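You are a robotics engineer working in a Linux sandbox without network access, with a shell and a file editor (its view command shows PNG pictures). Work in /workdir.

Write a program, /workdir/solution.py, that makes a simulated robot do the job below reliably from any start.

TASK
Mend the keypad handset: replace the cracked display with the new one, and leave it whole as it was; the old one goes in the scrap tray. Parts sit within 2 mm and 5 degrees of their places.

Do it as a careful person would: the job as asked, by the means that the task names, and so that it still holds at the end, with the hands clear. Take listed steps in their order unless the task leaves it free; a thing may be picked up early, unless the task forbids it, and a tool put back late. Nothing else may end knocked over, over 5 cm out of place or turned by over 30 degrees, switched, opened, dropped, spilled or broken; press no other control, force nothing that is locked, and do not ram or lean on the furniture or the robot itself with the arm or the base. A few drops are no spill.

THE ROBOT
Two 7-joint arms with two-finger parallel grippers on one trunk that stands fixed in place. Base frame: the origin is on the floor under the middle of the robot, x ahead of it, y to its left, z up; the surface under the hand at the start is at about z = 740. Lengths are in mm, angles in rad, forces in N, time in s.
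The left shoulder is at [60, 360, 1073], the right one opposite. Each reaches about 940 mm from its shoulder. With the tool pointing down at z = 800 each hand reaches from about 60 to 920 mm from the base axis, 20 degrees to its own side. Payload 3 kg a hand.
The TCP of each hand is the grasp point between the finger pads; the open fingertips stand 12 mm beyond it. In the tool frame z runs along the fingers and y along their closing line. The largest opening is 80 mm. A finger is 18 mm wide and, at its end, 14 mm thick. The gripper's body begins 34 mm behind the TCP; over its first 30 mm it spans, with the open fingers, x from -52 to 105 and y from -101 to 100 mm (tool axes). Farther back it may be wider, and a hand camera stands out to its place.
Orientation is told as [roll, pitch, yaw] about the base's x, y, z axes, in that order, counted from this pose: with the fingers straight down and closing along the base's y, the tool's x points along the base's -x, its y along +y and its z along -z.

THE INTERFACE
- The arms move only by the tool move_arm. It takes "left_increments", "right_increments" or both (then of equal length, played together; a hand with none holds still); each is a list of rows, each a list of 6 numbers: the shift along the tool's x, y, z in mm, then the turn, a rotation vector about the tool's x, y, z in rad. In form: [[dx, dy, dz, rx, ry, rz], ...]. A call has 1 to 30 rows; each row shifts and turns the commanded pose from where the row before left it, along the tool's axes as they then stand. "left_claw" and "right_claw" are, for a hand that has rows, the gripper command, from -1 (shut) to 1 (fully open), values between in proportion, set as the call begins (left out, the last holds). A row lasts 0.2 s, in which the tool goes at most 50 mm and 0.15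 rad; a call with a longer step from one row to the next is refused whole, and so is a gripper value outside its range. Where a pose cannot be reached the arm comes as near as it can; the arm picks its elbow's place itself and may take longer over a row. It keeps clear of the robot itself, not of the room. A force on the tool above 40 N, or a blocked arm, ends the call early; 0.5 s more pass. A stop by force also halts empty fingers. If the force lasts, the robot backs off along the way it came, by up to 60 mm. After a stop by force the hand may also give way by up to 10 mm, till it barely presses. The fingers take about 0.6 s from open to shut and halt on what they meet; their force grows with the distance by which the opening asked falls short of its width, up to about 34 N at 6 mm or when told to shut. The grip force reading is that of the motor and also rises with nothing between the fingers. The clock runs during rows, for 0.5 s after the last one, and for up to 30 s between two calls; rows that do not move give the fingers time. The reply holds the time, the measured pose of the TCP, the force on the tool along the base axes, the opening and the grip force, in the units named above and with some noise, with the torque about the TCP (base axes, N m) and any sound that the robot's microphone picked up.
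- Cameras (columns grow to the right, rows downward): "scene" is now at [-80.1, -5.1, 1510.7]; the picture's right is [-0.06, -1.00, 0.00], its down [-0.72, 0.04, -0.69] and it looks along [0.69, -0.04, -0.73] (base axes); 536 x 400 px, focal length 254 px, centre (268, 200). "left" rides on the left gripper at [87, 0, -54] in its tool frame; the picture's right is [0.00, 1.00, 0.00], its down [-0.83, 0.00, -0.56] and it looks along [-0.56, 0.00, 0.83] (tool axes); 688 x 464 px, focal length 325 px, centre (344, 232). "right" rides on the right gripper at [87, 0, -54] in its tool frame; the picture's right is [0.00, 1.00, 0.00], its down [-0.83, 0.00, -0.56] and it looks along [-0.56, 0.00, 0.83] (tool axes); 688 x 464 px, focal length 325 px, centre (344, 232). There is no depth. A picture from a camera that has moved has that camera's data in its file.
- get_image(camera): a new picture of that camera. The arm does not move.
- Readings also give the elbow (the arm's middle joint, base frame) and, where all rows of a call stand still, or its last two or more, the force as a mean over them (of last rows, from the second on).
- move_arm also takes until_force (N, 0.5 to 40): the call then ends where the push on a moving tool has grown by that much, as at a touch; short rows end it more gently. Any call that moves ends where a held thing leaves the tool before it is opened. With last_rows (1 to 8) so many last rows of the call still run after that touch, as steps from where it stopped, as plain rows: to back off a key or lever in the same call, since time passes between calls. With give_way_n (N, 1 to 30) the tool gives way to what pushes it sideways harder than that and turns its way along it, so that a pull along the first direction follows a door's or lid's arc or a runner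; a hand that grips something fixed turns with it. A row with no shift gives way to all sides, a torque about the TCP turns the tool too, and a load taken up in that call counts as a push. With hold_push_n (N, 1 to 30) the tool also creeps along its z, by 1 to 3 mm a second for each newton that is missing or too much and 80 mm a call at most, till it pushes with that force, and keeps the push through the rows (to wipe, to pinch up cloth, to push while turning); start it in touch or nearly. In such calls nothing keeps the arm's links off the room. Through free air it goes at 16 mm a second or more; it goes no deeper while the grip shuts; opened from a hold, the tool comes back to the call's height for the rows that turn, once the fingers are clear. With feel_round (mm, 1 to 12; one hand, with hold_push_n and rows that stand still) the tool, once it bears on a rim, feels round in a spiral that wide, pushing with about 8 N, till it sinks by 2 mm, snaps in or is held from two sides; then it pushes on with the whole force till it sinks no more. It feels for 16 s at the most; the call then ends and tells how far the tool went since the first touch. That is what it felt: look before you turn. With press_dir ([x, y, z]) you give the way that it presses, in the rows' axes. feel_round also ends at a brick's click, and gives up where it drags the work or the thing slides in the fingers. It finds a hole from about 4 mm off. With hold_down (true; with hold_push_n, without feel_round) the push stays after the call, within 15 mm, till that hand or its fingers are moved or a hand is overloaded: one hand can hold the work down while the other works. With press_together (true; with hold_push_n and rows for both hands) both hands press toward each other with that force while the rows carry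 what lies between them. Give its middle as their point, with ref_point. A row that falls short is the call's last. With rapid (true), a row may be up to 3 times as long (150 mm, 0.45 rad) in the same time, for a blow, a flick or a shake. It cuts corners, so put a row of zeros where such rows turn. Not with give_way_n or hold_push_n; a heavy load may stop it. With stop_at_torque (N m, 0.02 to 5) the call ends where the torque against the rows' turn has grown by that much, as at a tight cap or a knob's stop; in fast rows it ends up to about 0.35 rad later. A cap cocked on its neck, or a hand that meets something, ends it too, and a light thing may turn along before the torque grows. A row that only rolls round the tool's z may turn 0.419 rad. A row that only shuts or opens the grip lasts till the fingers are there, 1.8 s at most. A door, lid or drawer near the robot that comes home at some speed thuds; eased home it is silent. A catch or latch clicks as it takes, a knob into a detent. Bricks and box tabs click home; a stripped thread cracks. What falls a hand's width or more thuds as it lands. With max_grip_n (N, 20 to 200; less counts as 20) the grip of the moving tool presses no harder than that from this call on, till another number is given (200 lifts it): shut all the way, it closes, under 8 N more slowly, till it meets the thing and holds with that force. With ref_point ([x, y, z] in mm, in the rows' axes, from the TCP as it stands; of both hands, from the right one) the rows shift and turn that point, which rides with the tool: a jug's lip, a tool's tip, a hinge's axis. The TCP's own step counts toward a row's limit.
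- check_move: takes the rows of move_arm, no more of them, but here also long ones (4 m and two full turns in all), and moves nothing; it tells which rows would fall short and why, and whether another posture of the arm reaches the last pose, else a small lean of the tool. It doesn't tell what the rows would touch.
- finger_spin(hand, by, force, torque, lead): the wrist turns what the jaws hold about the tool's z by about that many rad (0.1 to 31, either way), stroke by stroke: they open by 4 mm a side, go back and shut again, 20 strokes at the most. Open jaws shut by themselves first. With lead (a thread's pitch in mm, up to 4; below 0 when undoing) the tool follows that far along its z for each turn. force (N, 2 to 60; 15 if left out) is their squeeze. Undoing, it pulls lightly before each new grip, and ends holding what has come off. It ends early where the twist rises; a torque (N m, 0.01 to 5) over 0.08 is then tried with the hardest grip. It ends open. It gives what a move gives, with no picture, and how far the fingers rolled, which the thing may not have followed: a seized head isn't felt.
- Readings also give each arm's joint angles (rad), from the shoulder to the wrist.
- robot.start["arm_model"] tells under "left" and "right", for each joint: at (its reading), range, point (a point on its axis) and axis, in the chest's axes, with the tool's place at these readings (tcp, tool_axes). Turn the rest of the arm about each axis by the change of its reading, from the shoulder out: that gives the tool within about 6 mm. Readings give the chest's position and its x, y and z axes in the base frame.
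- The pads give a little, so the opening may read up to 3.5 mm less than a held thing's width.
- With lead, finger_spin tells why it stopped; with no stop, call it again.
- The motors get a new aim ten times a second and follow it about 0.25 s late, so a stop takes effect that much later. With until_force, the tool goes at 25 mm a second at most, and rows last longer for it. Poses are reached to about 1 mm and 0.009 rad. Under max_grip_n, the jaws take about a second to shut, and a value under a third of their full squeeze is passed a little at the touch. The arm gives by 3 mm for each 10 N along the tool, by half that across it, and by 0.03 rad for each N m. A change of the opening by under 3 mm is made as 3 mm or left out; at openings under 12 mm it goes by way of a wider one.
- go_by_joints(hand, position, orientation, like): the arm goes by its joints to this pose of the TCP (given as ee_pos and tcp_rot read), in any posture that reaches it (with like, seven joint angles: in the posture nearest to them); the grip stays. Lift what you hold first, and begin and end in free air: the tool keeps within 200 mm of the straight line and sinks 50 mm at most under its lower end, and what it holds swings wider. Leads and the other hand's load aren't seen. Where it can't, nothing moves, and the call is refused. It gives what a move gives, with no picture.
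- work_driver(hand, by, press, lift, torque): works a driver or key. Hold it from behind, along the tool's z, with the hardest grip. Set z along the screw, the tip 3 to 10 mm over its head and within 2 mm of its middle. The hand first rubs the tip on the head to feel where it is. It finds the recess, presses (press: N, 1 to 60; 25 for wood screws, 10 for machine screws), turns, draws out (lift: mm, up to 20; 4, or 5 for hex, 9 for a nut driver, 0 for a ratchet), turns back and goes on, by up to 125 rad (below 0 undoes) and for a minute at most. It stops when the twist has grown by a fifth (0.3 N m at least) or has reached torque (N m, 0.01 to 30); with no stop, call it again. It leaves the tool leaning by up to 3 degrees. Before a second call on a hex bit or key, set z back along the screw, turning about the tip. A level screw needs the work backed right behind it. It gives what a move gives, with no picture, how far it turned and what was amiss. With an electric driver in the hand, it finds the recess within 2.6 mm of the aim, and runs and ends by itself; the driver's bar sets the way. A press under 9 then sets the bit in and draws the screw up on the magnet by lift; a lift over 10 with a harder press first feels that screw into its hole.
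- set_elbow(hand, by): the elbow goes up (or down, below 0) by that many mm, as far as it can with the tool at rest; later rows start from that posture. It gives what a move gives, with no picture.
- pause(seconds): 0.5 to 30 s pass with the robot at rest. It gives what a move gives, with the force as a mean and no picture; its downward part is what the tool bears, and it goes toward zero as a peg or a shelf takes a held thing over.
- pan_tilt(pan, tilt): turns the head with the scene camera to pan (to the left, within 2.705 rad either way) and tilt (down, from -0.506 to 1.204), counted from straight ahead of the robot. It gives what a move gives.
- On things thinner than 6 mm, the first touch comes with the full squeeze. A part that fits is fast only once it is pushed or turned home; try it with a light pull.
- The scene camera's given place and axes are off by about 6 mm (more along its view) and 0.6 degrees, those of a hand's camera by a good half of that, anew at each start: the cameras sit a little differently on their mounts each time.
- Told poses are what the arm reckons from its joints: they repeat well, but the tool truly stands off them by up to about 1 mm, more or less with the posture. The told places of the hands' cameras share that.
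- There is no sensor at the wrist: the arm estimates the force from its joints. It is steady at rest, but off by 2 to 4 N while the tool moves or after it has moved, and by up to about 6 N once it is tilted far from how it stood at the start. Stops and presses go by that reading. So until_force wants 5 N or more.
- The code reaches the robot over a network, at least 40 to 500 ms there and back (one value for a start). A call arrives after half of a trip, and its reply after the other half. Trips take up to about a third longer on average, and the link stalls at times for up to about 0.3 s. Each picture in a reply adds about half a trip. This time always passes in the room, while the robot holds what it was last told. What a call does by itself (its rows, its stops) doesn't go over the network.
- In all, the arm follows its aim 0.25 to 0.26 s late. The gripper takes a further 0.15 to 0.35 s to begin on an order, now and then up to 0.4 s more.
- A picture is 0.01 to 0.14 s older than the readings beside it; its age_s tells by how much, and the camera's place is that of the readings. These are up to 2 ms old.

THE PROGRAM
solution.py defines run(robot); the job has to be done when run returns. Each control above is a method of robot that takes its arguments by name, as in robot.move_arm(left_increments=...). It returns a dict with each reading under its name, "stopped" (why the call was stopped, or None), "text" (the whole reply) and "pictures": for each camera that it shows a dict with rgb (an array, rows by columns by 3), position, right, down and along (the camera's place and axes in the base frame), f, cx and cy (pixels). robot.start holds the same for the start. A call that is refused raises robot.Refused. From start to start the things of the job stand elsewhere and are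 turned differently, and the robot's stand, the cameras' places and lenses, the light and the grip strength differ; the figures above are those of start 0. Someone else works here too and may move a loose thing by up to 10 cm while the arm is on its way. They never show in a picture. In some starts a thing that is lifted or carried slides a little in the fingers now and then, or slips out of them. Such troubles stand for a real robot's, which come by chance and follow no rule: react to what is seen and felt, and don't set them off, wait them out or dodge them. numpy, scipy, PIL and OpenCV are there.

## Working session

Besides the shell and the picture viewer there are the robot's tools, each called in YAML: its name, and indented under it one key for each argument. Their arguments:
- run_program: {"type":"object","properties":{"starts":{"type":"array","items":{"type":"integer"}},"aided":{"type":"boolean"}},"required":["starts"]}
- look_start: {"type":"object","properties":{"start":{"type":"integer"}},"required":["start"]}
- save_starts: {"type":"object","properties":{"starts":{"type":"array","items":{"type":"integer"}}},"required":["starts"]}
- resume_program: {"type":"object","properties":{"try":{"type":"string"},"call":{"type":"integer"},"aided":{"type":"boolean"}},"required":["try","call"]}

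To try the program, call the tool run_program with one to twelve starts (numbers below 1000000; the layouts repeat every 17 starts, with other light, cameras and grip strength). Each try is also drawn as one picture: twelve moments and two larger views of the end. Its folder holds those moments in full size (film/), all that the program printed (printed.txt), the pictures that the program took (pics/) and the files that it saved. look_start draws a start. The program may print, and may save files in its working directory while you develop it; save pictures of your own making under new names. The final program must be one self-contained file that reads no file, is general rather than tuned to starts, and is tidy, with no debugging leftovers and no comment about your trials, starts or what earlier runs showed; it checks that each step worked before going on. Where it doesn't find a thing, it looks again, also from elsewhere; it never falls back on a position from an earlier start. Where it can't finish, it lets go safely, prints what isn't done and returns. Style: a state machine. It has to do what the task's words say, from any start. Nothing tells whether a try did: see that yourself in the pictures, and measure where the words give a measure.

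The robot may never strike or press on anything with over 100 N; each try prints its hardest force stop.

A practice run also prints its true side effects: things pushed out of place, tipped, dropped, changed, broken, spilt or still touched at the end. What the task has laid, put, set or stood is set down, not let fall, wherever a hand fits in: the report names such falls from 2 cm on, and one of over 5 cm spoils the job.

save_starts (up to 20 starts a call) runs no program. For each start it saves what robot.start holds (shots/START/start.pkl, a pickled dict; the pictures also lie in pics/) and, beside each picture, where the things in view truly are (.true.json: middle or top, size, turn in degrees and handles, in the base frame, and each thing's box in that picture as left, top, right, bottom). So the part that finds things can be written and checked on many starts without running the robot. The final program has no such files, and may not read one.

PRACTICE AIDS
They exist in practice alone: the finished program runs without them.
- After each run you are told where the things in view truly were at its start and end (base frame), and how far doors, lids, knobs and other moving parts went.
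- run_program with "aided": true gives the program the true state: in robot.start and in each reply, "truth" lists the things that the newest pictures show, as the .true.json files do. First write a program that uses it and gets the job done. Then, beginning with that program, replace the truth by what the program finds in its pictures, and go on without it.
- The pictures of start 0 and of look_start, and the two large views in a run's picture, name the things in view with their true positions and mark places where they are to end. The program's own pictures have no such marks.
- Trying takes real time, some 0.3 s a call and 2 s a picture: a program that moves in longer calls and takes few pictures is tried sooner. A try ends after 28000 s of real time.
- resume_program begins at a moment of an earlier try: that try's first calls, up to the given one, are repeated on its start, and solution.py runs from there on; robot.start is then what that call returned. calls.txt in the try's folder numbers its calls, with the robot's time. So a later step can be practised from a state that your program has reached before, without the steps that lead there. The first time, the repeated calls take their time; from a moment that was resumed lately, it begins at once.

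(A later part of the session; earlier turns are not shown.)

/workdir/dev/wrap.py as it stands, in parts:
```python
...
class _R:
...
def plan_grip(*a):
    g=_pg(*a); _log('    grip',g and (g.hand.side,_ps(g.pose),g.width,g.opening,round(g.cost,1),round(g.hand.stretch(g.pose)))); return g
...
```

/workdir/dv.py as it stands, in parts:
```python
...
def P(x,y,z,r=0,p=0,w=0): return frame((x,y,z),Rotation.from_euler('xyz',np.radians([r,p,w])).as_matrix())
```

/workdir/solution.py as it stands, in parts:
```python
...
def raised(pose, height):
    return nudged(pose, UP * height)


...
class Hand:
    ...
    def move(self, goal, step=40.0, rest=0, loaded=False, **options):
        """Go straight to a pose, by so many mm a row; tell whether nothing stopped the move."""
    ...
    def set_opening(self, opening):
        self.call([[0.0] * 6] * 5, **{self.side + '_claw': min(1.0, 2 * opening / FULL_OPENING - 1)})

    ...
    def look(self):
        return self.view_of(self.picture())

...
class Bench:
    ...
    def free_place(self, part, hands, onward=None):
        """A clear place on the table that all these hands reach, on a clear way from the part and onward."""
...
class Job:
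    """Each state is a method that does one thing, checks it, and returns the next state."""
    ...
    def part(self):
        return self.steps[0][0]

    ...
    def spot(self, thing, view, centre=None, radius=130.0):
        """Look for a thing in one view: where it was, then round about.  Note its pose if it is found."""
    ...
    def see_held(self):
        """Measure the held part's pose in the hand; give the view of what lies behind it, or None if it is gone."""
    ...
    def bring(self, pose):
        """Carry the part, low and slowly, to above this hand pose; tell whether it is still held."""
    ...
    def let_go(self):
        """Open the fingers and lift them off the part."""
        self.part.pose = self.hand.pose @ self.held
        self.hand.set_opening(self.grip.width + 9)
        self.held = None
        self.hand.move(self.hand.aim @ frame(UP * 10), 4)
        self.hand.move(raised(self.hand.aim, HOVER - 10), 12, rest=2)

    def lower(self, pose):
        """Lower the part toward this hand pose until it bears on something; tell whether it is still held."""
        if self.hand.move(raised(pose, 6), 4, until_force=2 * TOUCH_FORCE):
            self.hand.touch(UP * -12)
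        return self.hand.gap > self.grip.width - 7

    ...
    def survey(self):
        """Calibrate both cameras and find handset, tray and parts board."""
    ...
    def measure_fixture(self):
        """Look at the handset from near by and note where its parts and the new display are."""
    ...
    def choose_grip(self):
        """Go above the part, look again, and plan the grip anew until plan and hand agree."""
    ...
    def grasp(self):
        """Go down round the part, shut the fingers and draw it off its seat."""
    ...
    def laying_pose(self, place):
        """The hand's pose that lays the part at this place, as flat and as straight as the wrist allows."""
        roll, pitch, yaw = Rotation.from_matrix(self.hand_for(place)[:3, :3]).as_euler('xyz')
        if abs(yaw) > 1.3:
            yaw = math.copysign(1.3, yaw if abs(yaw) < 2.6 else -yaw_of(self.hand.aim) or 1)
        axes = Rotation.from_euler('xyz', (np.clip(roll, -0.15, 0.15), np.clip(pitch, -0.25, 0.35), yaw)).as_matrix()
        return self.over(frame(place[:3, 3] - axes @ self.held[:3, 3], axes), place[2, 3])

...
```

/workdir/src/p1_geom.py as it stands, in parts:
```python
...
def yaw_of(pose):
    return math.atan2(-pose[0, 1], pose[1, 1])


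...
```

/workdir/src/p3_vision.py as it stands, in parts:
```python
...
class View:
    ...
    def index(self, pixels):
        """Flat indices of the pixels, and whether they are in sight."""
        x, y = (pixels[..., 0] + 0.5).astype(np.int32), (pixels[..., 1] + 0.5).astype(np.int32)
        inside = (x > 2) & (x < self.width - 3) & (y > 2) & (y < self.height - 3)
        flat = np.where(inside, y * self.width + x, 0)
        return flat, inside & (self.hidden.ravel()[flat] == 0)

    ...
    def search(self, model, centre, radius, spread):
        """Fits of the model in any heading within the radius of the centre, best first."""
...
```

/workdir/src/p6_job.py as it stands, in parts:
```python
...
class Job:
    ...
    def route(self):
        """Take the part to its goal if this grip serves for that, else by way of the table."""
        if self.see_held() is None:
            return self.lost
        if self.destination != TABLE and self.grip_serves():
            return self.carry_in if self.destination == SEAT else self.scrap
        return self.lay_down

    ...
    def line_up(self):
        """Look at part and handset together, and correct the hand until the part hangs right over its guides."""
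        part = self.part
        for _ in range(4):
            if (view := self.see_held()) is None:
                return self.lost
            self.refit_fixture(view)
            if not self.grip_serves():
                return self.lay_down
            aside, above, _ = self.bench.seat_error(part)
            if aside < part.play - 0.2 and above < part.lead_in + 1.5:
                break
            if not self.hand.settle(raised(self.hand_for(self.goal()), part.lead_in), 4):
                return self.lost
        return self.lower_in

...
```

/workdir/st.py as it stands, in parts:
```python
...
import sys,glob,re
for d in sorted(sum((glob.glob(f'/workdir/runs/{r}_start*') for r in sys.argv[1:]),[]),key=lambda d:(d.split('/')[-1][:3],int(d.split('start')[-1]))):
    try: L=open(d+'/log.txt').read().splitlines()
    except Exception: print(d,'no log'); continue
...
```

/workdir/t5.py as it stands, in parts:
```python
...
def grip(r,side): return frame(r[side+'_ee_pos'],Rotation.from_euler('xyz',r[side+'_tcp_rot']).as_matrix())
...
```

View /workdir/pics/m.png

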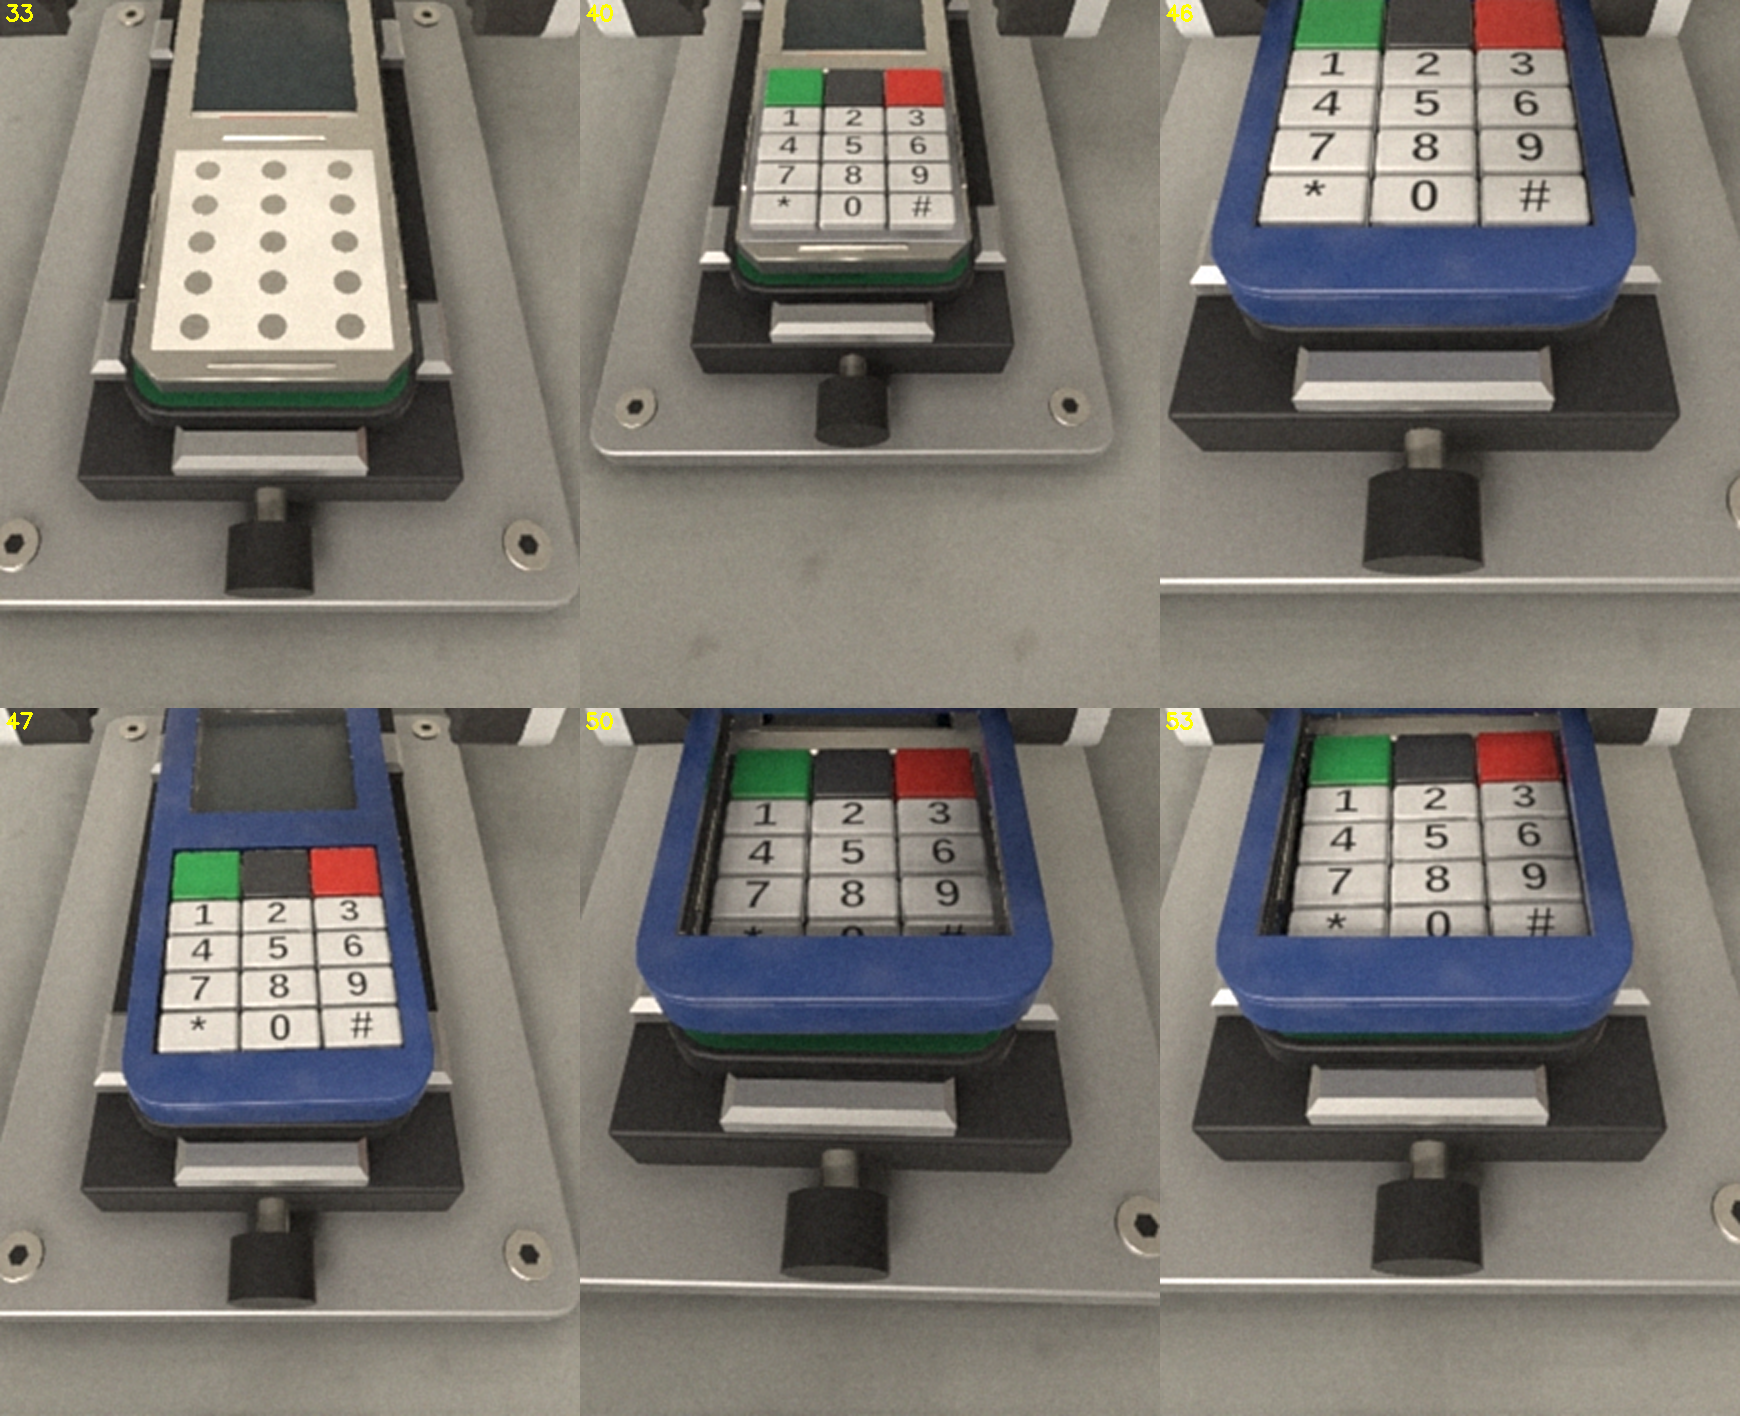

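```bash
cd /workdir; cat > rel.py <<'E'
# shift of parts on release
from dv import *
import re
def pp(s): 
    v=[float(x) for x in re.findall(r'-?[\d.]+',s)]; return P(*v[:6])
for d in sorted(sum((glob.glob(f'/workdir/runs/{r}_start*') for r in sys.argv[1:]),[])):
    held=hand=None; prev=None; out=[]; rel=None
    for l in open(d+'/log.txt'):
        if l.startswith('STATE'): st=l.split()[1]
        if 'held True' in l: held=pp(l[l.index('['):])
        if '      mv' in l:
            m=re.search(r' t [\d.]+ (\[.*?\]) (\[.*?\])',l); h=pp(m.group(1)+m.group(2))
            if 'claw' in l and st in('lay_down','scrap','lower_in','insert') and held is not None: rel=(prev@held,st); 
            prev=h
        if st=='check' and 'spot' in l and 'True' in l and rel:
            T=pp(l[l.index('['):]); D=np.linalg.inv(rel[0])@T
            out.append('%s/%s %.1f,%.1f,%.1f'%(l.split()[1][:3],rel[1][:3],D[0,3],D[1,3],np.degrees(yaw_of(D)))); rel=None
    print(d[-11:],'  '.join(out[:16]))
E
python rel.py 011 012; awk '/STATE carry_in front cover/{c++} c>=1' runs/012_start2/log.txt | grep -v "      mv\|pic\|held"| cut -c1-160 | head -60
```

```text
STATE carry_in front cover into the handset tries 1 mis 0 cpu 23
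STATE line_up front cover into the handset tries 1 mis 0 cpu 23
        TRUTH front cover [713.0, -35.0, 789.0] 0.0 0
    fixture [713.04 -34.15 740.49 | 0.1 0.0 0.2] m0.97 s0.46 n1 rel [-0.61 0.13 15.84 | -0.1 0.1 0.0] err 0.62 15.84 15.95
        TRUTH front cover [713.0, -36.0, 784.0] 0.0 0
    fixture [713.15 -34.29 740.52 | 0.1 -0.0 0.2] m0.95 s0.46 n1 rel [-0.40 -0.41 10.76 | -0.2 0.1 0.0] err 0.43 10.76 10.92
STATE lower_in front cover into the handset tries 1 mis 0 cpu 23
        TRUTH front cover [714.0, -36.0, 778.0] 0.0 0
    fixture [713.25 -34.11 740.47 | 0.1 -0.0 0.2] m0.93 s0.44 n1 rel [-0.09 -0.32 4.55 | -0.3 0.1 -0.0] err 0.34 4.55 4.71
STATE line_up front cover into the handset tries 1 mis 0 cpu 24
        TRUTH front cover [713.0, -35.0, 788.0] 0.0 0
    fixture [713.17 -34.21 740.38 | 0.0 -0.1 0.2] m0.97 s0.46 n1 rel [-0.16 -0.26 14.37 | 0.2 0.1 0.0] err 0.29 14.37 14.56
        TRUTH front cover [713.0, -35.0, 784.0] 0.0 0
    fixture [713.08 -34.43 740.63 | 0.1 0.0 0.2] m0.96 s0.46 n1 rel [-0.19 -0.19 10.44 | -0.1 0.1 0.0] err 0.20 10.44 10.59
STATE lower_in front cover into the handset tries 1 mis 0 cpu 24
        TRUTH front cover [714.0, -35.0, 777.0] 0.0 0
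    fixture [713.10 -34.31 740.62 | 0.2 0.0 0.2] m0.89 s0.44 n1 rel [0.03 0.09 3.72 | -0.2 0.1 0.1] err 0.20 3.72 3.88
STATE line_up front cover into the handset tries 1 mis 0 cpu 24
        TRUTH front cover [713.0, -35.0, 788.0] 0.0 0
    fixture [713.08 -34.17 740.52 | 0.1 -0.1 0.2] m0.97 s0.46 n1 rel [-0.13 -0.05 14.02 | 0.1 0.2 0.0] err 0.15 14.02 14.24
        TRUTH front cover [713.0, -35.0, 784.0] 0.0 1
    fixture [712.96 -34.24 740.62 | 0.1 -0.0 0.2] m0.96 s0.46 n1 rel [-0.21 -0.08 11.01 | -0.0 -0.4 0.1] err 0.24 11.01 11.42
STATE lower_in front cover into the handset tries 1 mis 0 cpu 25
        TRUTH front cover [714.0, -35.0, 774.0] 0.0 0
    fixture [713.08 -34.21 740.58 | 0.1 -0.0 0.2] m0.95 s0.44 n1 rel [-0.11 0.04 0.87 | -0.1 -0.3 0.1] err 0.14 0.87 1.20
STATE check front cover into the handset tries 1 mis 0 cpu 25
        TRUTH front cover [714.0, -35.0, 774.0] 1.0 0
    fixture [713.11 -34.12 740.21 | 0.1 0.2 0.2] m0.88 s1.00 n1 
    spot front cover True [713.19 -33.83 770.29 | 0.3 0.3 1.5] m0.94 s1.00 n1 rel [-0.01 0.35 1.07 | 0.2 0.1 1.4] err 1.67 1.07 1.26
STATE judge front cover into the handset tries 1 mis 0 cpu 25
STATE choose_grip front cover into the handset tries 1 mis 1 cpu 25
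    grip ('right', '[713.26 -33.91 783.89 | 0.3 0.3 1.5]', 48, 60, np.float64(0.0), 648)
    fixture [713.13 -34.22 740.14 | 0.0 0.2 0.2] m0.89 s1.00 n1 
    spot front cover True [713.24 -33.91 770.21 | 0.4 0.3 1.5] m0.96 s1.00 n1 rel [0.02 0.33 1.07 | 0.3 0.1 1.3] err 1.66 1.07 1.29
    grip ('right', '[713.31 -34.00 783.81 | 0.4 0.3 1.5]', 48, 60, np.float64(0.0), 648)
STATE grasp front cover into the handset tries 2 mis 1 cpu 26
STATE route front cover into the handset tries 2 mis 1 cpu 26
        TRUTH keypad [688.0, -36.0, 776.0] 1.0 0
        TRUTH front cover [714.0, -35.0, 784.0] 1.0 0
STATE carry_in front cover into the handset tries 2 mis 1 cpu 26
STATE line_up front cover into the handset tries 2 mis 1 cpu 26
        TRUTH front cover [714.0, -35.0, 789.0] 0.0 0
    fixture [713.03 -34.34 740.31 | 0.1 0.1 0.2] m0.96 s0.47 n1 rel [0.34 0.06 15.48 | -0.0 -0.0 0.4] err 0.50 15.48 15.50
        TRUTH front cover [714.0, -35.0, 784.0] 0.0 0
    fixture [713.16 -34.37 740.38 | 0.1 0.0 0.2] m0.96 s0.46 n1 rel [-0.09 -0.24 10.73 | -0.1 0.1 -0.2] err 0.40 10.73 10.84
STATE lower_in front cover into the handset tries 2 mis 1 cpu 26
        TRUTH front cover [714.0, -35.0, 778.0] 0.0 0
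    fixture [713.09 -34.27 740.52 | 0.1 0.0 0.2] m0.93 s0.44 n1 rel [0.03 -0.25 4.65 | -0.1 -0.0 -0.2] err 0.41 4.65 4.69
STATE line_up front cover into the handset tries 2 mis 1 cpu 27
        TRUTH front cover [714.0, -35.0, 789.0] 0.0 0
    fixture [713.26 -34.21 740.36 | 0.0 -0.1 0.3] m0.96 s0.47 n1 rel [0.19 -0.15 15.06 | -0.1 0.2 -0.3] err 0.39 15.06 15.32
        TRUTH front cover [714.0, -35.0, 784.0] 0.0 0
    fixture [712.95 -34.34 740.29 | 0.1 0.0 0.2] m0.96 s0.46 n1 rel [0.08 -0.10 10.28 | -0.1 0.1 0.3] err 0.42 10.28 10.40
STATE lower_in front cover into the handset tries 2 mis 1 cpu 27
        TRUTH front cover [714.0, -35.0, 774.0] 0.0 0
    fixture [713.04 -34.17 740.29 | 0.1 -0.0 0.2] m0.89 s0.44 n1 rel [-0.07 -0.08 0.79 | -0.1 0.2 0.3] err 0.37 0.79 1.02
STATE check front cover into the handset tries 2 mis 1 cpu 27
    fixture [713.04 -34.13 740.30 | 0.1 0.1 0.2] m0.92 s1.00 n1 
    spot front cover True [712.83 -34.27 770.43 | 0.2 0.3 0.5] m0.93 s1.00 n1 rel [-0.29 -0.10 1.13 | 0.1 0.1 0.3] err 0.43 1.13 1.29
STATE judge front cover into the handset tries 2 mis 1 cpu 28Traceback (most recent call last):
  File "/workdir/rel.py", line 15, in <module>
    if st=='check' and 'spot' in l and 'True' in l and rel:
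       ^^
NameError: name 'st' is not defined. Did you mean: 'set'?
```

```bash
cd /workdir; sed -i 's/held=hand=None; prev=None;/held=hand=st=None; prev=None;/' rel.py; python rel.py 011 012; for s in 2 5 6; do echo == $s; grep -A6 "STATE lower_in \(new\|keypad\)" runs/012_start$s/log.txt | grep "STATE lower\|fixture\|until" | cut -c1-150 | sed 's/fixture.*rel//'; done
```

```text
/011_start0 fro/lay 0.1,-4.5,0.0  key/lay 0.1,-0.3,-0.1  dis/lay -0.0,-0.2,0.0  cra/scr -1.2,0.6,0.0  new/lay 0.0,0.1,0.0  new/ins 0.3,-0.6,-0.3  dis/ins -0.3,0.0,0.2  dis/ins -0.4,0.0,0.0  dis/ins 0.5,-1.3,-3.5  dis/ins 0.7,-1.1,-2.7  dis/ins 0.6,-1.6,0.6  key/ins -0.4,0.2,-0.0  fro/ins -0.2,0.0,0.2
/012_start1 fro/lay 0.0,0.1,-0.0  key/lay -0.3,0.3,0.0  dis/lay -1.1,-0.0,0.0  cra/scr -0.0,0.1,-0.1  new/low 0.1,0.1,0.1  dis/low -0.2,0.4,0.7  key/low -0.1,0.1,-0.2  fro/low 0.1,0.4,1.4  fro/low 0.4,-0.2,1.8  fro/low 0.2,3.0,1.4  fro/low -0.4,0.8,1.2  fro/low 0.4,0.5,1.5  fro/low -0.8,-0.0,0.1  fro/low -0.1,-3.3,0.0  fro/low 0.0,0.4,0.4  fro/low -0.5,-2.9,-1.1
/012_start2 fro/lay -0.1,-0.1,0.1  key/lay -1.4,0.6,0.2  dis/lay -0.2,0.2,0.0  cra/scr -0.8,1.1,-0.1  new/low -0.2,-0.4,-0.0  dis/low -1.0,0.2,1.2  key/low -0.7,0.0,0.5  fro/low 0.2,0.2,1.3  fro/low -0.5,-0.3,0.0  fro/low -1.0,-0.7,-0.7  fro/low -0.8,-0.3,0.0  fro/low -0.5,-0.3,-0.0
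/012_start3 fro/lay 0.1,-0.0,-0.1  dis/lay 0.1,-0.1,-0.1  cra/scr 0.0,0.1,-0.1  new/low 0.2,-0.1,0.0  dis/low 0.2,-0.2,-0.1  key/low -0.3,-0.2,-0.1  fro/low -0.3,0.1,-0.6
/012_start4 fro/lay -0.0,-4.1,0.1  dis/lay 0.1,0.6,-0.0  cra/scr -0.4,0.1,0.1  new/low 0.3,0.2,0.0  dis/low -0.1,0.5,-0.2
/012_start5 fro/lay -0.2,0.2,-0.1  key/lay -0.2,0.1,-0.0  dis/lay -0.3,0.3,0.0  cra/scr -1.2,0.1,0.1  new/low 0.5,0.3,0.1  dis/low -0.2,-0.2,-0.5  key/low -0.0,0.6,-0.4  key/low -0.2,0.2,-0.0  fro/low 0.0,0.5,-0.1
/012_start6 fro/lay 0.4,-3.8,-0.9  key/lay 0.4,-2.3,-0.4  dis/lay -0.1,-0.2,-0.0  cra/scr -0.3,1.8,-0.1  new/low 0.5,0.2,-0.0  dis/low 0.1,-0.5,-0.5  key/low 0.0,-0.0,-0.1  fro/low -0.1,0.2,0.1
== 2
STATE lower_in new display into the handset tries 1 mis 0 cpu 12
      mv r 9 {'until_force': 5.0} t 166.2 [737.5, -34.9, 782.9] [ 3.3 -0.2  0.3] F [0.0, -0.4, 0.0] gap 37.0 stopped in row 6 (right hand): the force 
     [0.08 -0.33 1.50 | 0.0 -0.2 0.1] err 0.37 1.50 1.57
STATE lower_in new display into the handset tries 1 mis 0 cpu 13
      mv r 9 {'until_force': 5.0} t 170.7 [737.6, -34.7, 783.1] [ 3.3 -0.2  0.3] F [0.0, -0.5, 0.2] gap 37.0 stopped in row 7 (right hand): the force 
     [-0.01 -0.22 1.50 | 0.0 -0.2 0.1] err 0.26 1.50 1.56
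STATE lower_in new display into the handset tries 1 mis 0 cpu 14
      mv r 9 {'until_force': 5.0} t 175.1 [737.6, -34.7, 782.8] [ 3.3 -0.2  0.3] F [0.2, -0.3, 0.6] gap 37.0 stopped in row 7 (right hand): the force 
     [0.09 -0.05 1.46 | 0.1 -0.1 0.1] err 0.13 1.46 1.54
STATE lower_in new display into the handset tries 1 mis 0 cpu 16
      mv r 9 {'until_force': 5.0} t 180.4 [737.4, -34.3, 783.0] [3.3 0.3 0.3] F [0.5, -0.4, 0.5] gap 37.0 stopped in row 4 (right hand): the force on 
     [-0.18 -0.09 1.56 | 0.1 0.4 0.1] err 0.22 1.56 1.73
STATE lower_in keypad into the handset tries 1 mis 0 cpu 22
      mv r 9 {'until_force': 5.0} t 261.5 [687.0, -34.5, 787.9] [ 0.1  0.2 -0.1] F [1.0, -0.7, -1.0] gap 37.0 stopped in row 6 (right hand): the force
     [0.05 -0.25 -0.33 | 0.2 -0.1 -0.2] err 0.34 -0.33 -0.21
== 5
STATE lower_in new display into the handset tries 1 mis 0 cpu 14
      mv r 9 {'until_force': 5.0} t 172.2 [739.5, 14.5, 782.1] [-1.1 -0.4  0.1] F [-0.1, 0.2, -0.5] gap 36.7 stopped in row 8 (right hand): the force 
     [0.36 -0.12 0.12 | 0.3 0.3 0.1] err 0.39 0.12 0.34
STATE lower_in keypad into the handset tries 1 mis 0 cpu 23
      mv r 9 {'until_force': 5.0} t 276.1 [690.4, 14.7, 788.7] [0.5 0.2 0.2] F [-0.7, 0.0, 1.5] gap 37.0 stopped in row 6 (right hand): the force on t
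     [1.09 0.55 0.93 | -0.1 0.3 -0.0] err 1.09 0.93 1.11
STATE lower_in keypad into the handset tries 1 mis 0 cpu 23
      mv r 9 {'until_force': 5.0} t 280.4 [690.0, 15.4, 788.7] [0.4 0.2 0.2] F [-0.2, -0.3, 0.5] gap 37.0 stopped in row 7 (right hand): the force on 
     [0.53 1.20 0.98 | -0.2 0.5 -0.0] err 1.22 0.98 1.24
STATE lower_in keypad into the handset tries 1 mis 0 cpu 24
      mv r 9 {'until_force': 5.0} t 284.6 [689.8, 15.2, 789.0] [0.4 0.2 0.2] F [-0.5, -0.2, 0.3] gap 37.0 stopped in row 6 (right hand): the force on 
     [0.45 0.97 0.98 | -0.4 0.7 -0.1] err 0.99 0.98 1.38
STATE lower_in keypad into the handset tries 1 mis 0 cpu 24
      mv r 9 {'until_force': 5.0} t 288.8 [690.0, 15.3, 788.8] [0.4 0.2 0.2] F [-0.3, -0.5, 0.5] gap 37.0 stopped in row 6 (right hand): the force on 
     [0.48 1.02 1.06 | -0.2 0.5 -0.1] err 1.05 1.06 1.33
STATE lower_in keypad into the handset tries 2 mis 1 cpu 25
      mv r 9 {'until_force': 5.0} t 311.3 [688.7, 14.7, 788.2] [-0.5 -0.4 -0.3] F [1.3, 0.1, 0.6] gap 37.0 stopped in row 6 (right hand): the force on
     [0.16 0.37 -0.03 | -0.1 0.1 -0.1] err 0.41 -0.03 0.05
== 6
STATE lower_in new display into the handset tries 1 mis 0 cpu 30
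      mv r 9 {'until_force': 5.0} t 217.4 [782.9, -84.7, 782.7] [ 0.7  0.  -0.3] F [-0.2, 0.3, 0.3] gap 36.9 stopped in row 5 (right hand): the force 
     [0.96 0.17 1.71 | -0.1 0.3 -0.0] err 0.96 1.71 1.88
STATE lower_in new display into the handset tries 1 mis 0 cpu 32
      mv r 9 {'until_force': 5.0} t 227.4 [782.0, -84.7, 781.5] [ 0.7  0.  -0.3] F [1.1, 0.2, 1.3] gap 36.9 stopped in row 7 (right hand): the force o
     [0.28 0.30 0.34 | -0.1 0.3 -0.0] err 0.31 0.34 0.50
STATE lower_in keypad into the handset tries 2 mis 0 cpu 37
      mv r 9 {'until_force': 5.0} t 334.7 [737.8, -84.4, 787.4] [ 0.  -0.5  0.1] F [0.5, 0.8, 2.5] gap 36.9 stopped in row 8 (right hand): the force o
     [0.06 0.40 0.09 | 0.3 0.1 0.1] err 0.46 0.09 0.23
```

```bash
cd /workdir; awk '/STATE lost keypad/{c++} c>=1' runs/012_start4/log.txt | grep -v "      mv"| cut -c1-160 | head -42; echo ...;  awk '/STATE find keypad into/{c++} c>=1' runs/012_start4/log.txt | cut -c1-160 | head -42
```

```text
STATE lost keypad onto the table tries 1 mis 0 cpu 11
STATE find keypad onto the table tries 1 mis 0 cpu 11
    pic 11 right
        TRUTH keypad [594.0, -28.0, 749.0] 13.0 19
    spot keypad True [594.74 -28.38 746.66 | -18.8 0.2 12.6] m0.90 s1.00 n14 
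STATE judge keypad onto the table tries 1 mis 0 cpu 12
STATE choose_grip keypad onto the table tries 1 mis 0 cpu 12
    grip ('right', '[582.45 -28.16 760.08 | -11.3 0.2 12.6]', 38, 50, np.float64(5.2), 556)
    pic 12 right
    fixture [664.64 -84.33 740.14 | 0.4 -0.3 0.5] m0.70 s0.79 n1 
    spot keypad True [593.86 -29.18 746.92 | -18.6 0.7 12.7] m0.90 s1.00 n1 
    grip ('right', '[581.68 -28.99 760.45 | -11.1 0.7 12.7]', 38, 50, np.float64(5.2), 556)
STATE grasp keypad onto the table tries 2 mis 0 cpu 13
STATE find keypad onto the table tries 2 mis 0 cpu 13
    pic 13 right
        TRUTH keypad [589.0, 0.0, 742.0] 7.0 0
    spot keypad True [589.79 0.74 740.16 | -0.2 -0.1 7.7] m0.91 s1.00 n14 
STATE judge keypad onto the table tries 2 mis 0 cpu 14
STATE next_step keypad onto the table tries 2 mis 0 cpu 14
STATE find display frame onto the table tries 0 mis 0 cpu 14
STATE choose_grip display frame onto the table tries 0 mis 0 cpu 14
    grip ('right', '[665.05 -84.29 782.90 | 0.4 -0.5 0.4]', 44, 56, np.float64(0.0), 581)
    pic 14 right
    fixture [664.71 -84.96 739.64 | 0.3 -0.4 0.4] m0.85 s0.99 n1 
    spot display frame True [664.43 -85.61 768.87 | 0.2 -0.3 0.9] m0.95 s1.00 n1 rel [-0.07 -0.48 0.23 | -0.1 0.2 0.6] err 0.99 0.23 0.40
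    grip ('right', '[664.37 -85.66 782.17 | 0.2 -0.3 0.9]', 44, 56, np.float64(0.0), 581)
STATE grasp display frame onto the table tries 1 mis 0 cpu 15
STATE route display frame onto the table tries 1 mis 0 cpu 15
    pic 15 right
        TRUTH display frame [664.0, -86.0, 781.0] 1.0 0
    held True [-0.58 -0.25 -13.15 | 0.2 -0.0 0.3] m0.95 s0.95 n1
STATE lay_down display frame onto the table tries 1 mis 0 cpu 15
    pic 16 right
        TRUTH display frame [470.0, -190.0, 783.0] 0.0 0
    held True [-0.43 -0.28 -13.25 | 0.1 -0.2 0.3] m0.87 s0.95 n1
STATE check display frame onto the table tries 1 mis 0 cpu 16
    pic 17 right
        TRUTH display frame [470.0, -189.0, 743.0] 0.0 0
    spot display frame True [470.39 -189.44 739.68 | 0.3 -0.0 0.0] m0.91 s1.00 n1 
STATE judge display frame onto the table tries 1 mis 0 cpu 16
STATE next_step display frame onto the table tries 1 mis 0 cpu 16
STATE find cracked display into the scrap tray tries 0 mis 0 cpu 16
...
STATE find keypad into the handset tries 0 mis 0 cpu 23
      mv r 1  t 269.0 [663.5, -85.4, 820.4] [ 0.  -0.5  0.4] F [0.3, 0.3, -1.3] gap 63.6 
      mv r 6 {'right_claw': 1.0} t 270.8 [551.3, 1.2, 879.9] [ 0.1 -0.2  0.2] F [-0.8, 0.0, -0.4] gap 79.5 
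    pic 38 right
    spot keypad True [589.95 0.74 739.86 | -0.3 0.2 7.6] m0.90 s1.00 n1 
STATE judge keypad into the handset tries 0 mis 0 cpu 24
STATE choose_grip keypad into the handset tries 0 mis 0 cpu 24
    grip ('right', '[599.95 2.13 753.36 | -0.2 -9.2 7.6]', 38, 42, np.float64(8.7), 549)
      mv r 2 {'right_claw': 0.05} t 272.4 [599.6, 2.8, 821.6] [-0.4 -9.2  7.5] F [0.1, -0.2, -0.4] gap 41.8 
      mv r 5 {'right_claw': 0.05} t 274.0 [600.2, 1.8, 784.1] [-0.4 -9.3  7.5] F [1.1, -0.5, 0.1] gap 41.8 
    pic 39 right
    spot keypad True [588.96 -0.06 740.15 | 0.3 -0.1 7.9] m0.96 s1.00 n1 
    grip ('right', '[588.95 -0.13 753.85 | -0.1 -0.3 97.9]', np.float64(46.0), np.float64(58.0), np.float64(23.7), 562)
      mv r 2  t 276.3 [600.0, 2.6, 819.2] [-0.5 -9.3  7.5] F [-0.1, -1.4, -1.0] gap 41.8 
      mv r 13 {'right_claw': np.float64(0.45)} t 279.6 [589.2, -0.0, 820.2] [-0.1 -0.1 97.7] F [0.4, 0.2, 0.6] gap 57.7 
      mv r 5 {'right_claw': np.float64(0.45)} t 281.2 [589.4, -0.4, 785.7] [-0.2 -0.2 97.7] F [-0.7, 1.4, 1.0] gap 57.7 
    pic 40 right
    spot keypad True [588.79 1.12 739.72 | 0.3 0.5 7.9] m0.90 s1.00 n1 
    grip ('right', '[588.92 1.05 753.42 | 0.3 0.5 7.9]', 38, 42, np.float64(2.8), 565)
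      mv r 2  t 282.6 [589.1, -0.9, 820.0] [-0.2 -0.2 97.6] F [-0.2, 1.3, -0.8] gap 57.7 
      mv r 13 {'right_claw': 0.05} t 285.8 [589.3, 1.8, 820.1] [0.3 0.2 7.6] F [-0.5, 0.7, -0.2] gap 41.8 
      mv r 5 {'right_claw': 0.05} t 287.5 [589.4, 0.3, 785.7] [0.3 0.2 7.9] F [-0.1, 0.6, 0.4] gap 41.8 
    pic 41 right
    spot keypad True [589.01 0.33 740.16 | 0.2 -0.1 7.8] m0.92 s1.00 n1 
    grip ('right', '[589.01 0.29 753.86 | -0.1 -0.2 97.8]', np.float64(46.0), np.float64(58.0), np.float64(23.7), 563)
      mv r 2  t 289.8 [589.5, 0.9, 819.7] [0.5 0.5 7.9] F [0.5, 0.3, -1.1] gap 41.8 
      mv r 13 {'right_claw': np.float64(0.45)} t 293.0 [589.6, 0.2, 820.3] [-0.1 -0.3 98.2] F [-0.1, 0.6, -0.5] gap 57.7 
      mv r 5 {'right_claw': np.float64(0.45)} t 294.7 [589.0, 0.9, 785.4] [-0.1 -0.3 98. ] F [0.4, -0.6, 0.3] gap 57.7 
    pic 42 right
    spot keypad True [588.71 0.63 739.89 | 0.8 0.7 7.9] m0.97 s1.00 n1 
    grip ('right', '[598.76 1.82 754.09 | 0.8 -9.2 7.9]', 38, 42, np.float64(10.3), 546)
STATE find keypad into the handset tries 1 mis 0 cpu 26
      mv r 2  t 296.3 [589.3, 0.7, 819.7] [-0.1 -0.3 97.9] F [-0.4, 1.6, -1.2] gap 57.7 
      mv r 16 {'right_claw': 1.0} t 300.2 [550.8, 1.0, 880.6] [-0.1 -0.2  0.2] F [0.2, -0.5, -0.6] gap 79.5 
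    pic 43 right
    spot keypad True [589.81 1.10 739.84 | -0.3 0.2 7.7] m0.91 s1.00 n1 
STATE judge keypad into the handset tries 1 mis 0 cpu 26
STATE choose_grip keypad into the handset tries 1 mis 0 cpu 26
    grip ('right', '[597.65 2.20 753.37 | -0.2 9.2 7.7]', 38, 42, np.float64(8.2), 600)
      mv r 2 {'right_claw': 0.05} t 302.2 [597.5, 2.2, 819.9] [0.1 9.3 7.6] F [-0.3, 0.4, 0.1] gap 41.8 
      mv r 5 {'right_claw': 0.05} t 303.9 [597.9, 2.6, 785.5] [0.1 9.3 7.6] F [0.0, 0.4, 0.6] gap 41.8 
    pic 44 right
```

```bash
cd /workdir; cat > dev/exp1.py <<'E'

def run(robot):
    global _LOG; _LOG=open('log.txt','w')
    j=Job(_R(robot)); j.survey(); j.measure_fixture(); s=j.choose_grip()
    def rel(m):
        h=j.hand; w=j.grip.width
        if m==1: h.move(raised(h.aim,1),1,rest=1)
        if m==2: h.set_opening(w-0.8)
        if m==3: h.set_opening(w+1)
        if m==4: h.set_opening(w+2.5)
        g=h.gap
        before=h.pose@j.held
        j.let_go(); j.spot(j.part,h.look())
        D=np.linalg.inv(before)@j.part.pose
        return '%d gap%.1f %.1f,%.1f,%.1f'%(m,g,D[0,3],D[1,3],np.degrees(yaw_of(D)))
    out=[]
    place=j.bench.free_place(j.part,[j.hand])
    for k in range(30):
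        if j.grasp()!=j.route: out.append('miss'); break
        j.see_held()
        pose=j.laying_pose(place)
        if k==0: j.bring(pose)
        else: j.hand.move(raised(pose,8),4)
        j.lower(pose)
        out.append(rel(k%5))
        j.grip=plan_grip(j.bench,j.part,[j.hand],None,j.hand)
    for m in range(5): print(' | '.join(out[m::5]))
E
cat src/p*.py dev/wrap.py dev/exp1.py > solution.py
```

```text
(no output)
```

run_program:
  starts: [0,2]

```text
start 0: the program ran to its end; ended at 625 s after 475 calls; force stops 0; side effects: none; picture: runs/013_start0/film.png
truly, at the start (base frame, mm): new display middle [522.0, -187.0, 756.0], turned -56.0 degrees; keypad middle [638.0, -85.0, 776.0], turned -90.0 degrees; phone body middle [664.0, -85.0, 767.0], turned -90.0 degrees; display frame middle [664.0, -85.0, 772.0], turned -90.0 degrees; front cover middle [664.0, -85.0, 773.0], turned -90.0 degrees; cracked display middle [688.0, -85.0, 771.0], turned -90.0 degrees; scrap tray top [649.0, 185.0, 744.0], turned -90.0 degrees; red parts board middle [522.0, -187.0, 747.0], turned -56.0 degrees; scrap tray middle [649.0, 185.0, 753.0], turned -90.0 degrees; leaflet middle [912.0, -117.0, 873.0], turned -86.0 degrees
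truly, at the end (base frame, mm): new display middle [522.0, -187.0, 756.0], turned -56.0 degrees; keypad middle [638.0, -85.0, 776.0], turned -90.0 degrees; phone body middle [664.0, -85.0, 767.0], turned -90.0 degrees; display frame middle [664.0, -85.0, 772.0], turned -90.0 degrees; front cover middle [678.0, -235.0, 744.0], turned -90.0 degrees; cracked display middle [688.0, -85.0, 771.0], turned -90.0 degrees; scrap tray top [649.0, 185.0, 744.0], turned -90.0 degrees; red parts board middle [522.0, -187.0, 747.0], turned -56.0 degrees; leaflet middle [912.0, -117.0, 873.0], turned -86.0 degrees; scrap tray middle [649.0, 185.0, 753.0], turned -90.0 degrees
0 gap47.4 -0.2,-0.2,0.0 | 0 gap47.4 -0.1,-0.1,0.0 | 0 gap47.3 -0.4,4.4,-0.2 | 0 gap47.4 -0.2,-0.1,-0.1 | 0 gap47.3 0.1,-4.8,0.1 | 0 gap47.4 -0.4,-0.5,0.1
1 gap47.4 0.0,4.3,0.1 | 1 gap47.4 -0.1,-0.2,0.1 | 1 gap47.4 -0.6,-0.3,-0.0 | 1 gap47.3 -0.3,4.2,0.0 | 1 gap47.3 0.0,-0.1,0.1 | 1 gap47.4 -0.1,0.5,0.0
2 gap47.8 -0.2,-4.8,0.1 | 2 gap47.8 0.0,-4.4,0.3 | 2 gap47.4 -0.3,-4.6,-0.3 | 2 gap47.4 -0.3,4.6,0.1 | 2 gap47.8 -0.0,-0.0,-0.1 | 2 gap47.4 0.1,-4.6,0.1
3 gap48.6 -0.1,0.1,-0.6 | 3 gap49.5 0.0,-0.2,0.1 | 3 gap49.3 -0.1,0.4,0.0 | 3 gap49.5 -0.3,0.3,0.0 | 3 gap49.5 0.0,-0.0,0.1 | 3 gap49.1 0.2,-0.6,0.8
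4 gap50.3 -0.3,-1.1,0.0 | 4 gap50.3 -0.2,1.0,0.1 | 4 gap50.3 -0.4,-1.4,0.0 | 4 gap50.3 0.1,-0.2,0.0 | 4 gap50.5 -0.2,-0.4,-0.0 | 4 gap50.3 -0.3,0.5,-0.3

start 2: the program ran to its end; ended at 595 s after 456 calls; force stops 0; side effects: none; picture: runs/013_start2/film.png
truly, at the start (base frame, mm): new display middle [728.0, -208.0, 756.0], turned -110.0 degrees; keypad middle [688.0, -35.0, 776.0], turned -90.0 degrees; phone body middle [714.0, -35.0, 767.0], turned -90.0 degrees; display frame middle [714.0, -35.0, 772.0], turned -90.0 degrees; front cover middle [714.0, -35.0, 773.0], turned -90.0 degrees; cracked display middle [738.0, -35.0, 771.0], turned -90.0 degrees; scrap tray top [699.0, 235.0, 744.0], turned -90.0 degrees; red parts board middle [728.0, -208.0, 747.0], turned -110.0 degrees; scrap tray middle [699.0, 235.0, 753.0], turned -90.0 degrees
truly, at the end (base frame, mm): new display middle [728.0, -208.0, 756.0], turned -110.0 degrees; keypad middle [688.0, -35.0, 776.0], turned -90.0 degrees; phone body middle [714.0, -35.0, 767.0], turned -90.0 degrees; display frame middle [714.0, -35.0, 772.0], turned -90.0 degrees; front cover middle [518.0, -36.0, 744.0], turned -90.0 degrees; cracked display middle [738.0, -35.0, 771.0], turned -90.0 degrees; scrap tray top [699.0, 235.0, 744.0], turned -90.0 degrees; red parts board middle [728.0, -208.0, 747.0], turned -110.0 degrees; scrap tray middle [699.0, 235.0, 753.0], turned -90.0 degrees
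0 gap47.5 -0.2,-0.2,-0.0 | 0 gap47.5 -0.4,-0.3,0.1 | 0 gap47.5 -0.2,-0.2,0.0 | 0 gap47.5 -0.2,-0.3,-0.0 | 0 gap47.5 -0.2,-0.5,0.0 | 0 gap47.5 0.1,0.0,-0.1
1 gap47.5 -0.5,-0.1,0.0 | 1 gap47.5 -0.3,-4.6,-0.0 | 1 gap47.5 -0.1,0.0,-0.0 | 1 gap47.5 -0.1,-0.3,0.0 | 1 gap47.5 -0.4,-0.4,0.0 | 1 gap47.2 -0.4,-4.6,0.2
2 gap47.5 -0.3,0.1,0.0 | 2 gap47.5 -0.2,1.2,0.1 | 2 gap47.5 -0.3,-0.2,-0.0 | 2 gap47.5 -0.2,0.1,-0.0 | 2 gap47.5 -0.1,3.5,0.9 | 2 gap47.5 -0.2,-3.4,-0.5
3 gap48.5 -0.4,0.2,0.0 | 3 gap49.2 0.0,-0.7,0.6 | 3 gap48.5 -0.2,-0.1,-0.0 | 3 gap49.5 -0.3,-0.3,-0.4 | 3 gap49.5 -0.2,0.0,0.0 | 3 gap48.8 -0.3,-0.2,-0.0
4 gap50.5 -0.4,-0.1,0.1 | 4 gap50.2 -0.3,1.1,0.1 | 4 gap50.2 -0.3,1.2,0.0 | 4 gap50.5 -0.0,1.1,0.2 | 4 gap50.5 -0.3,-0.1,-0.1 | 4 gap50.5 -0.5,-1.1,-0.0
```

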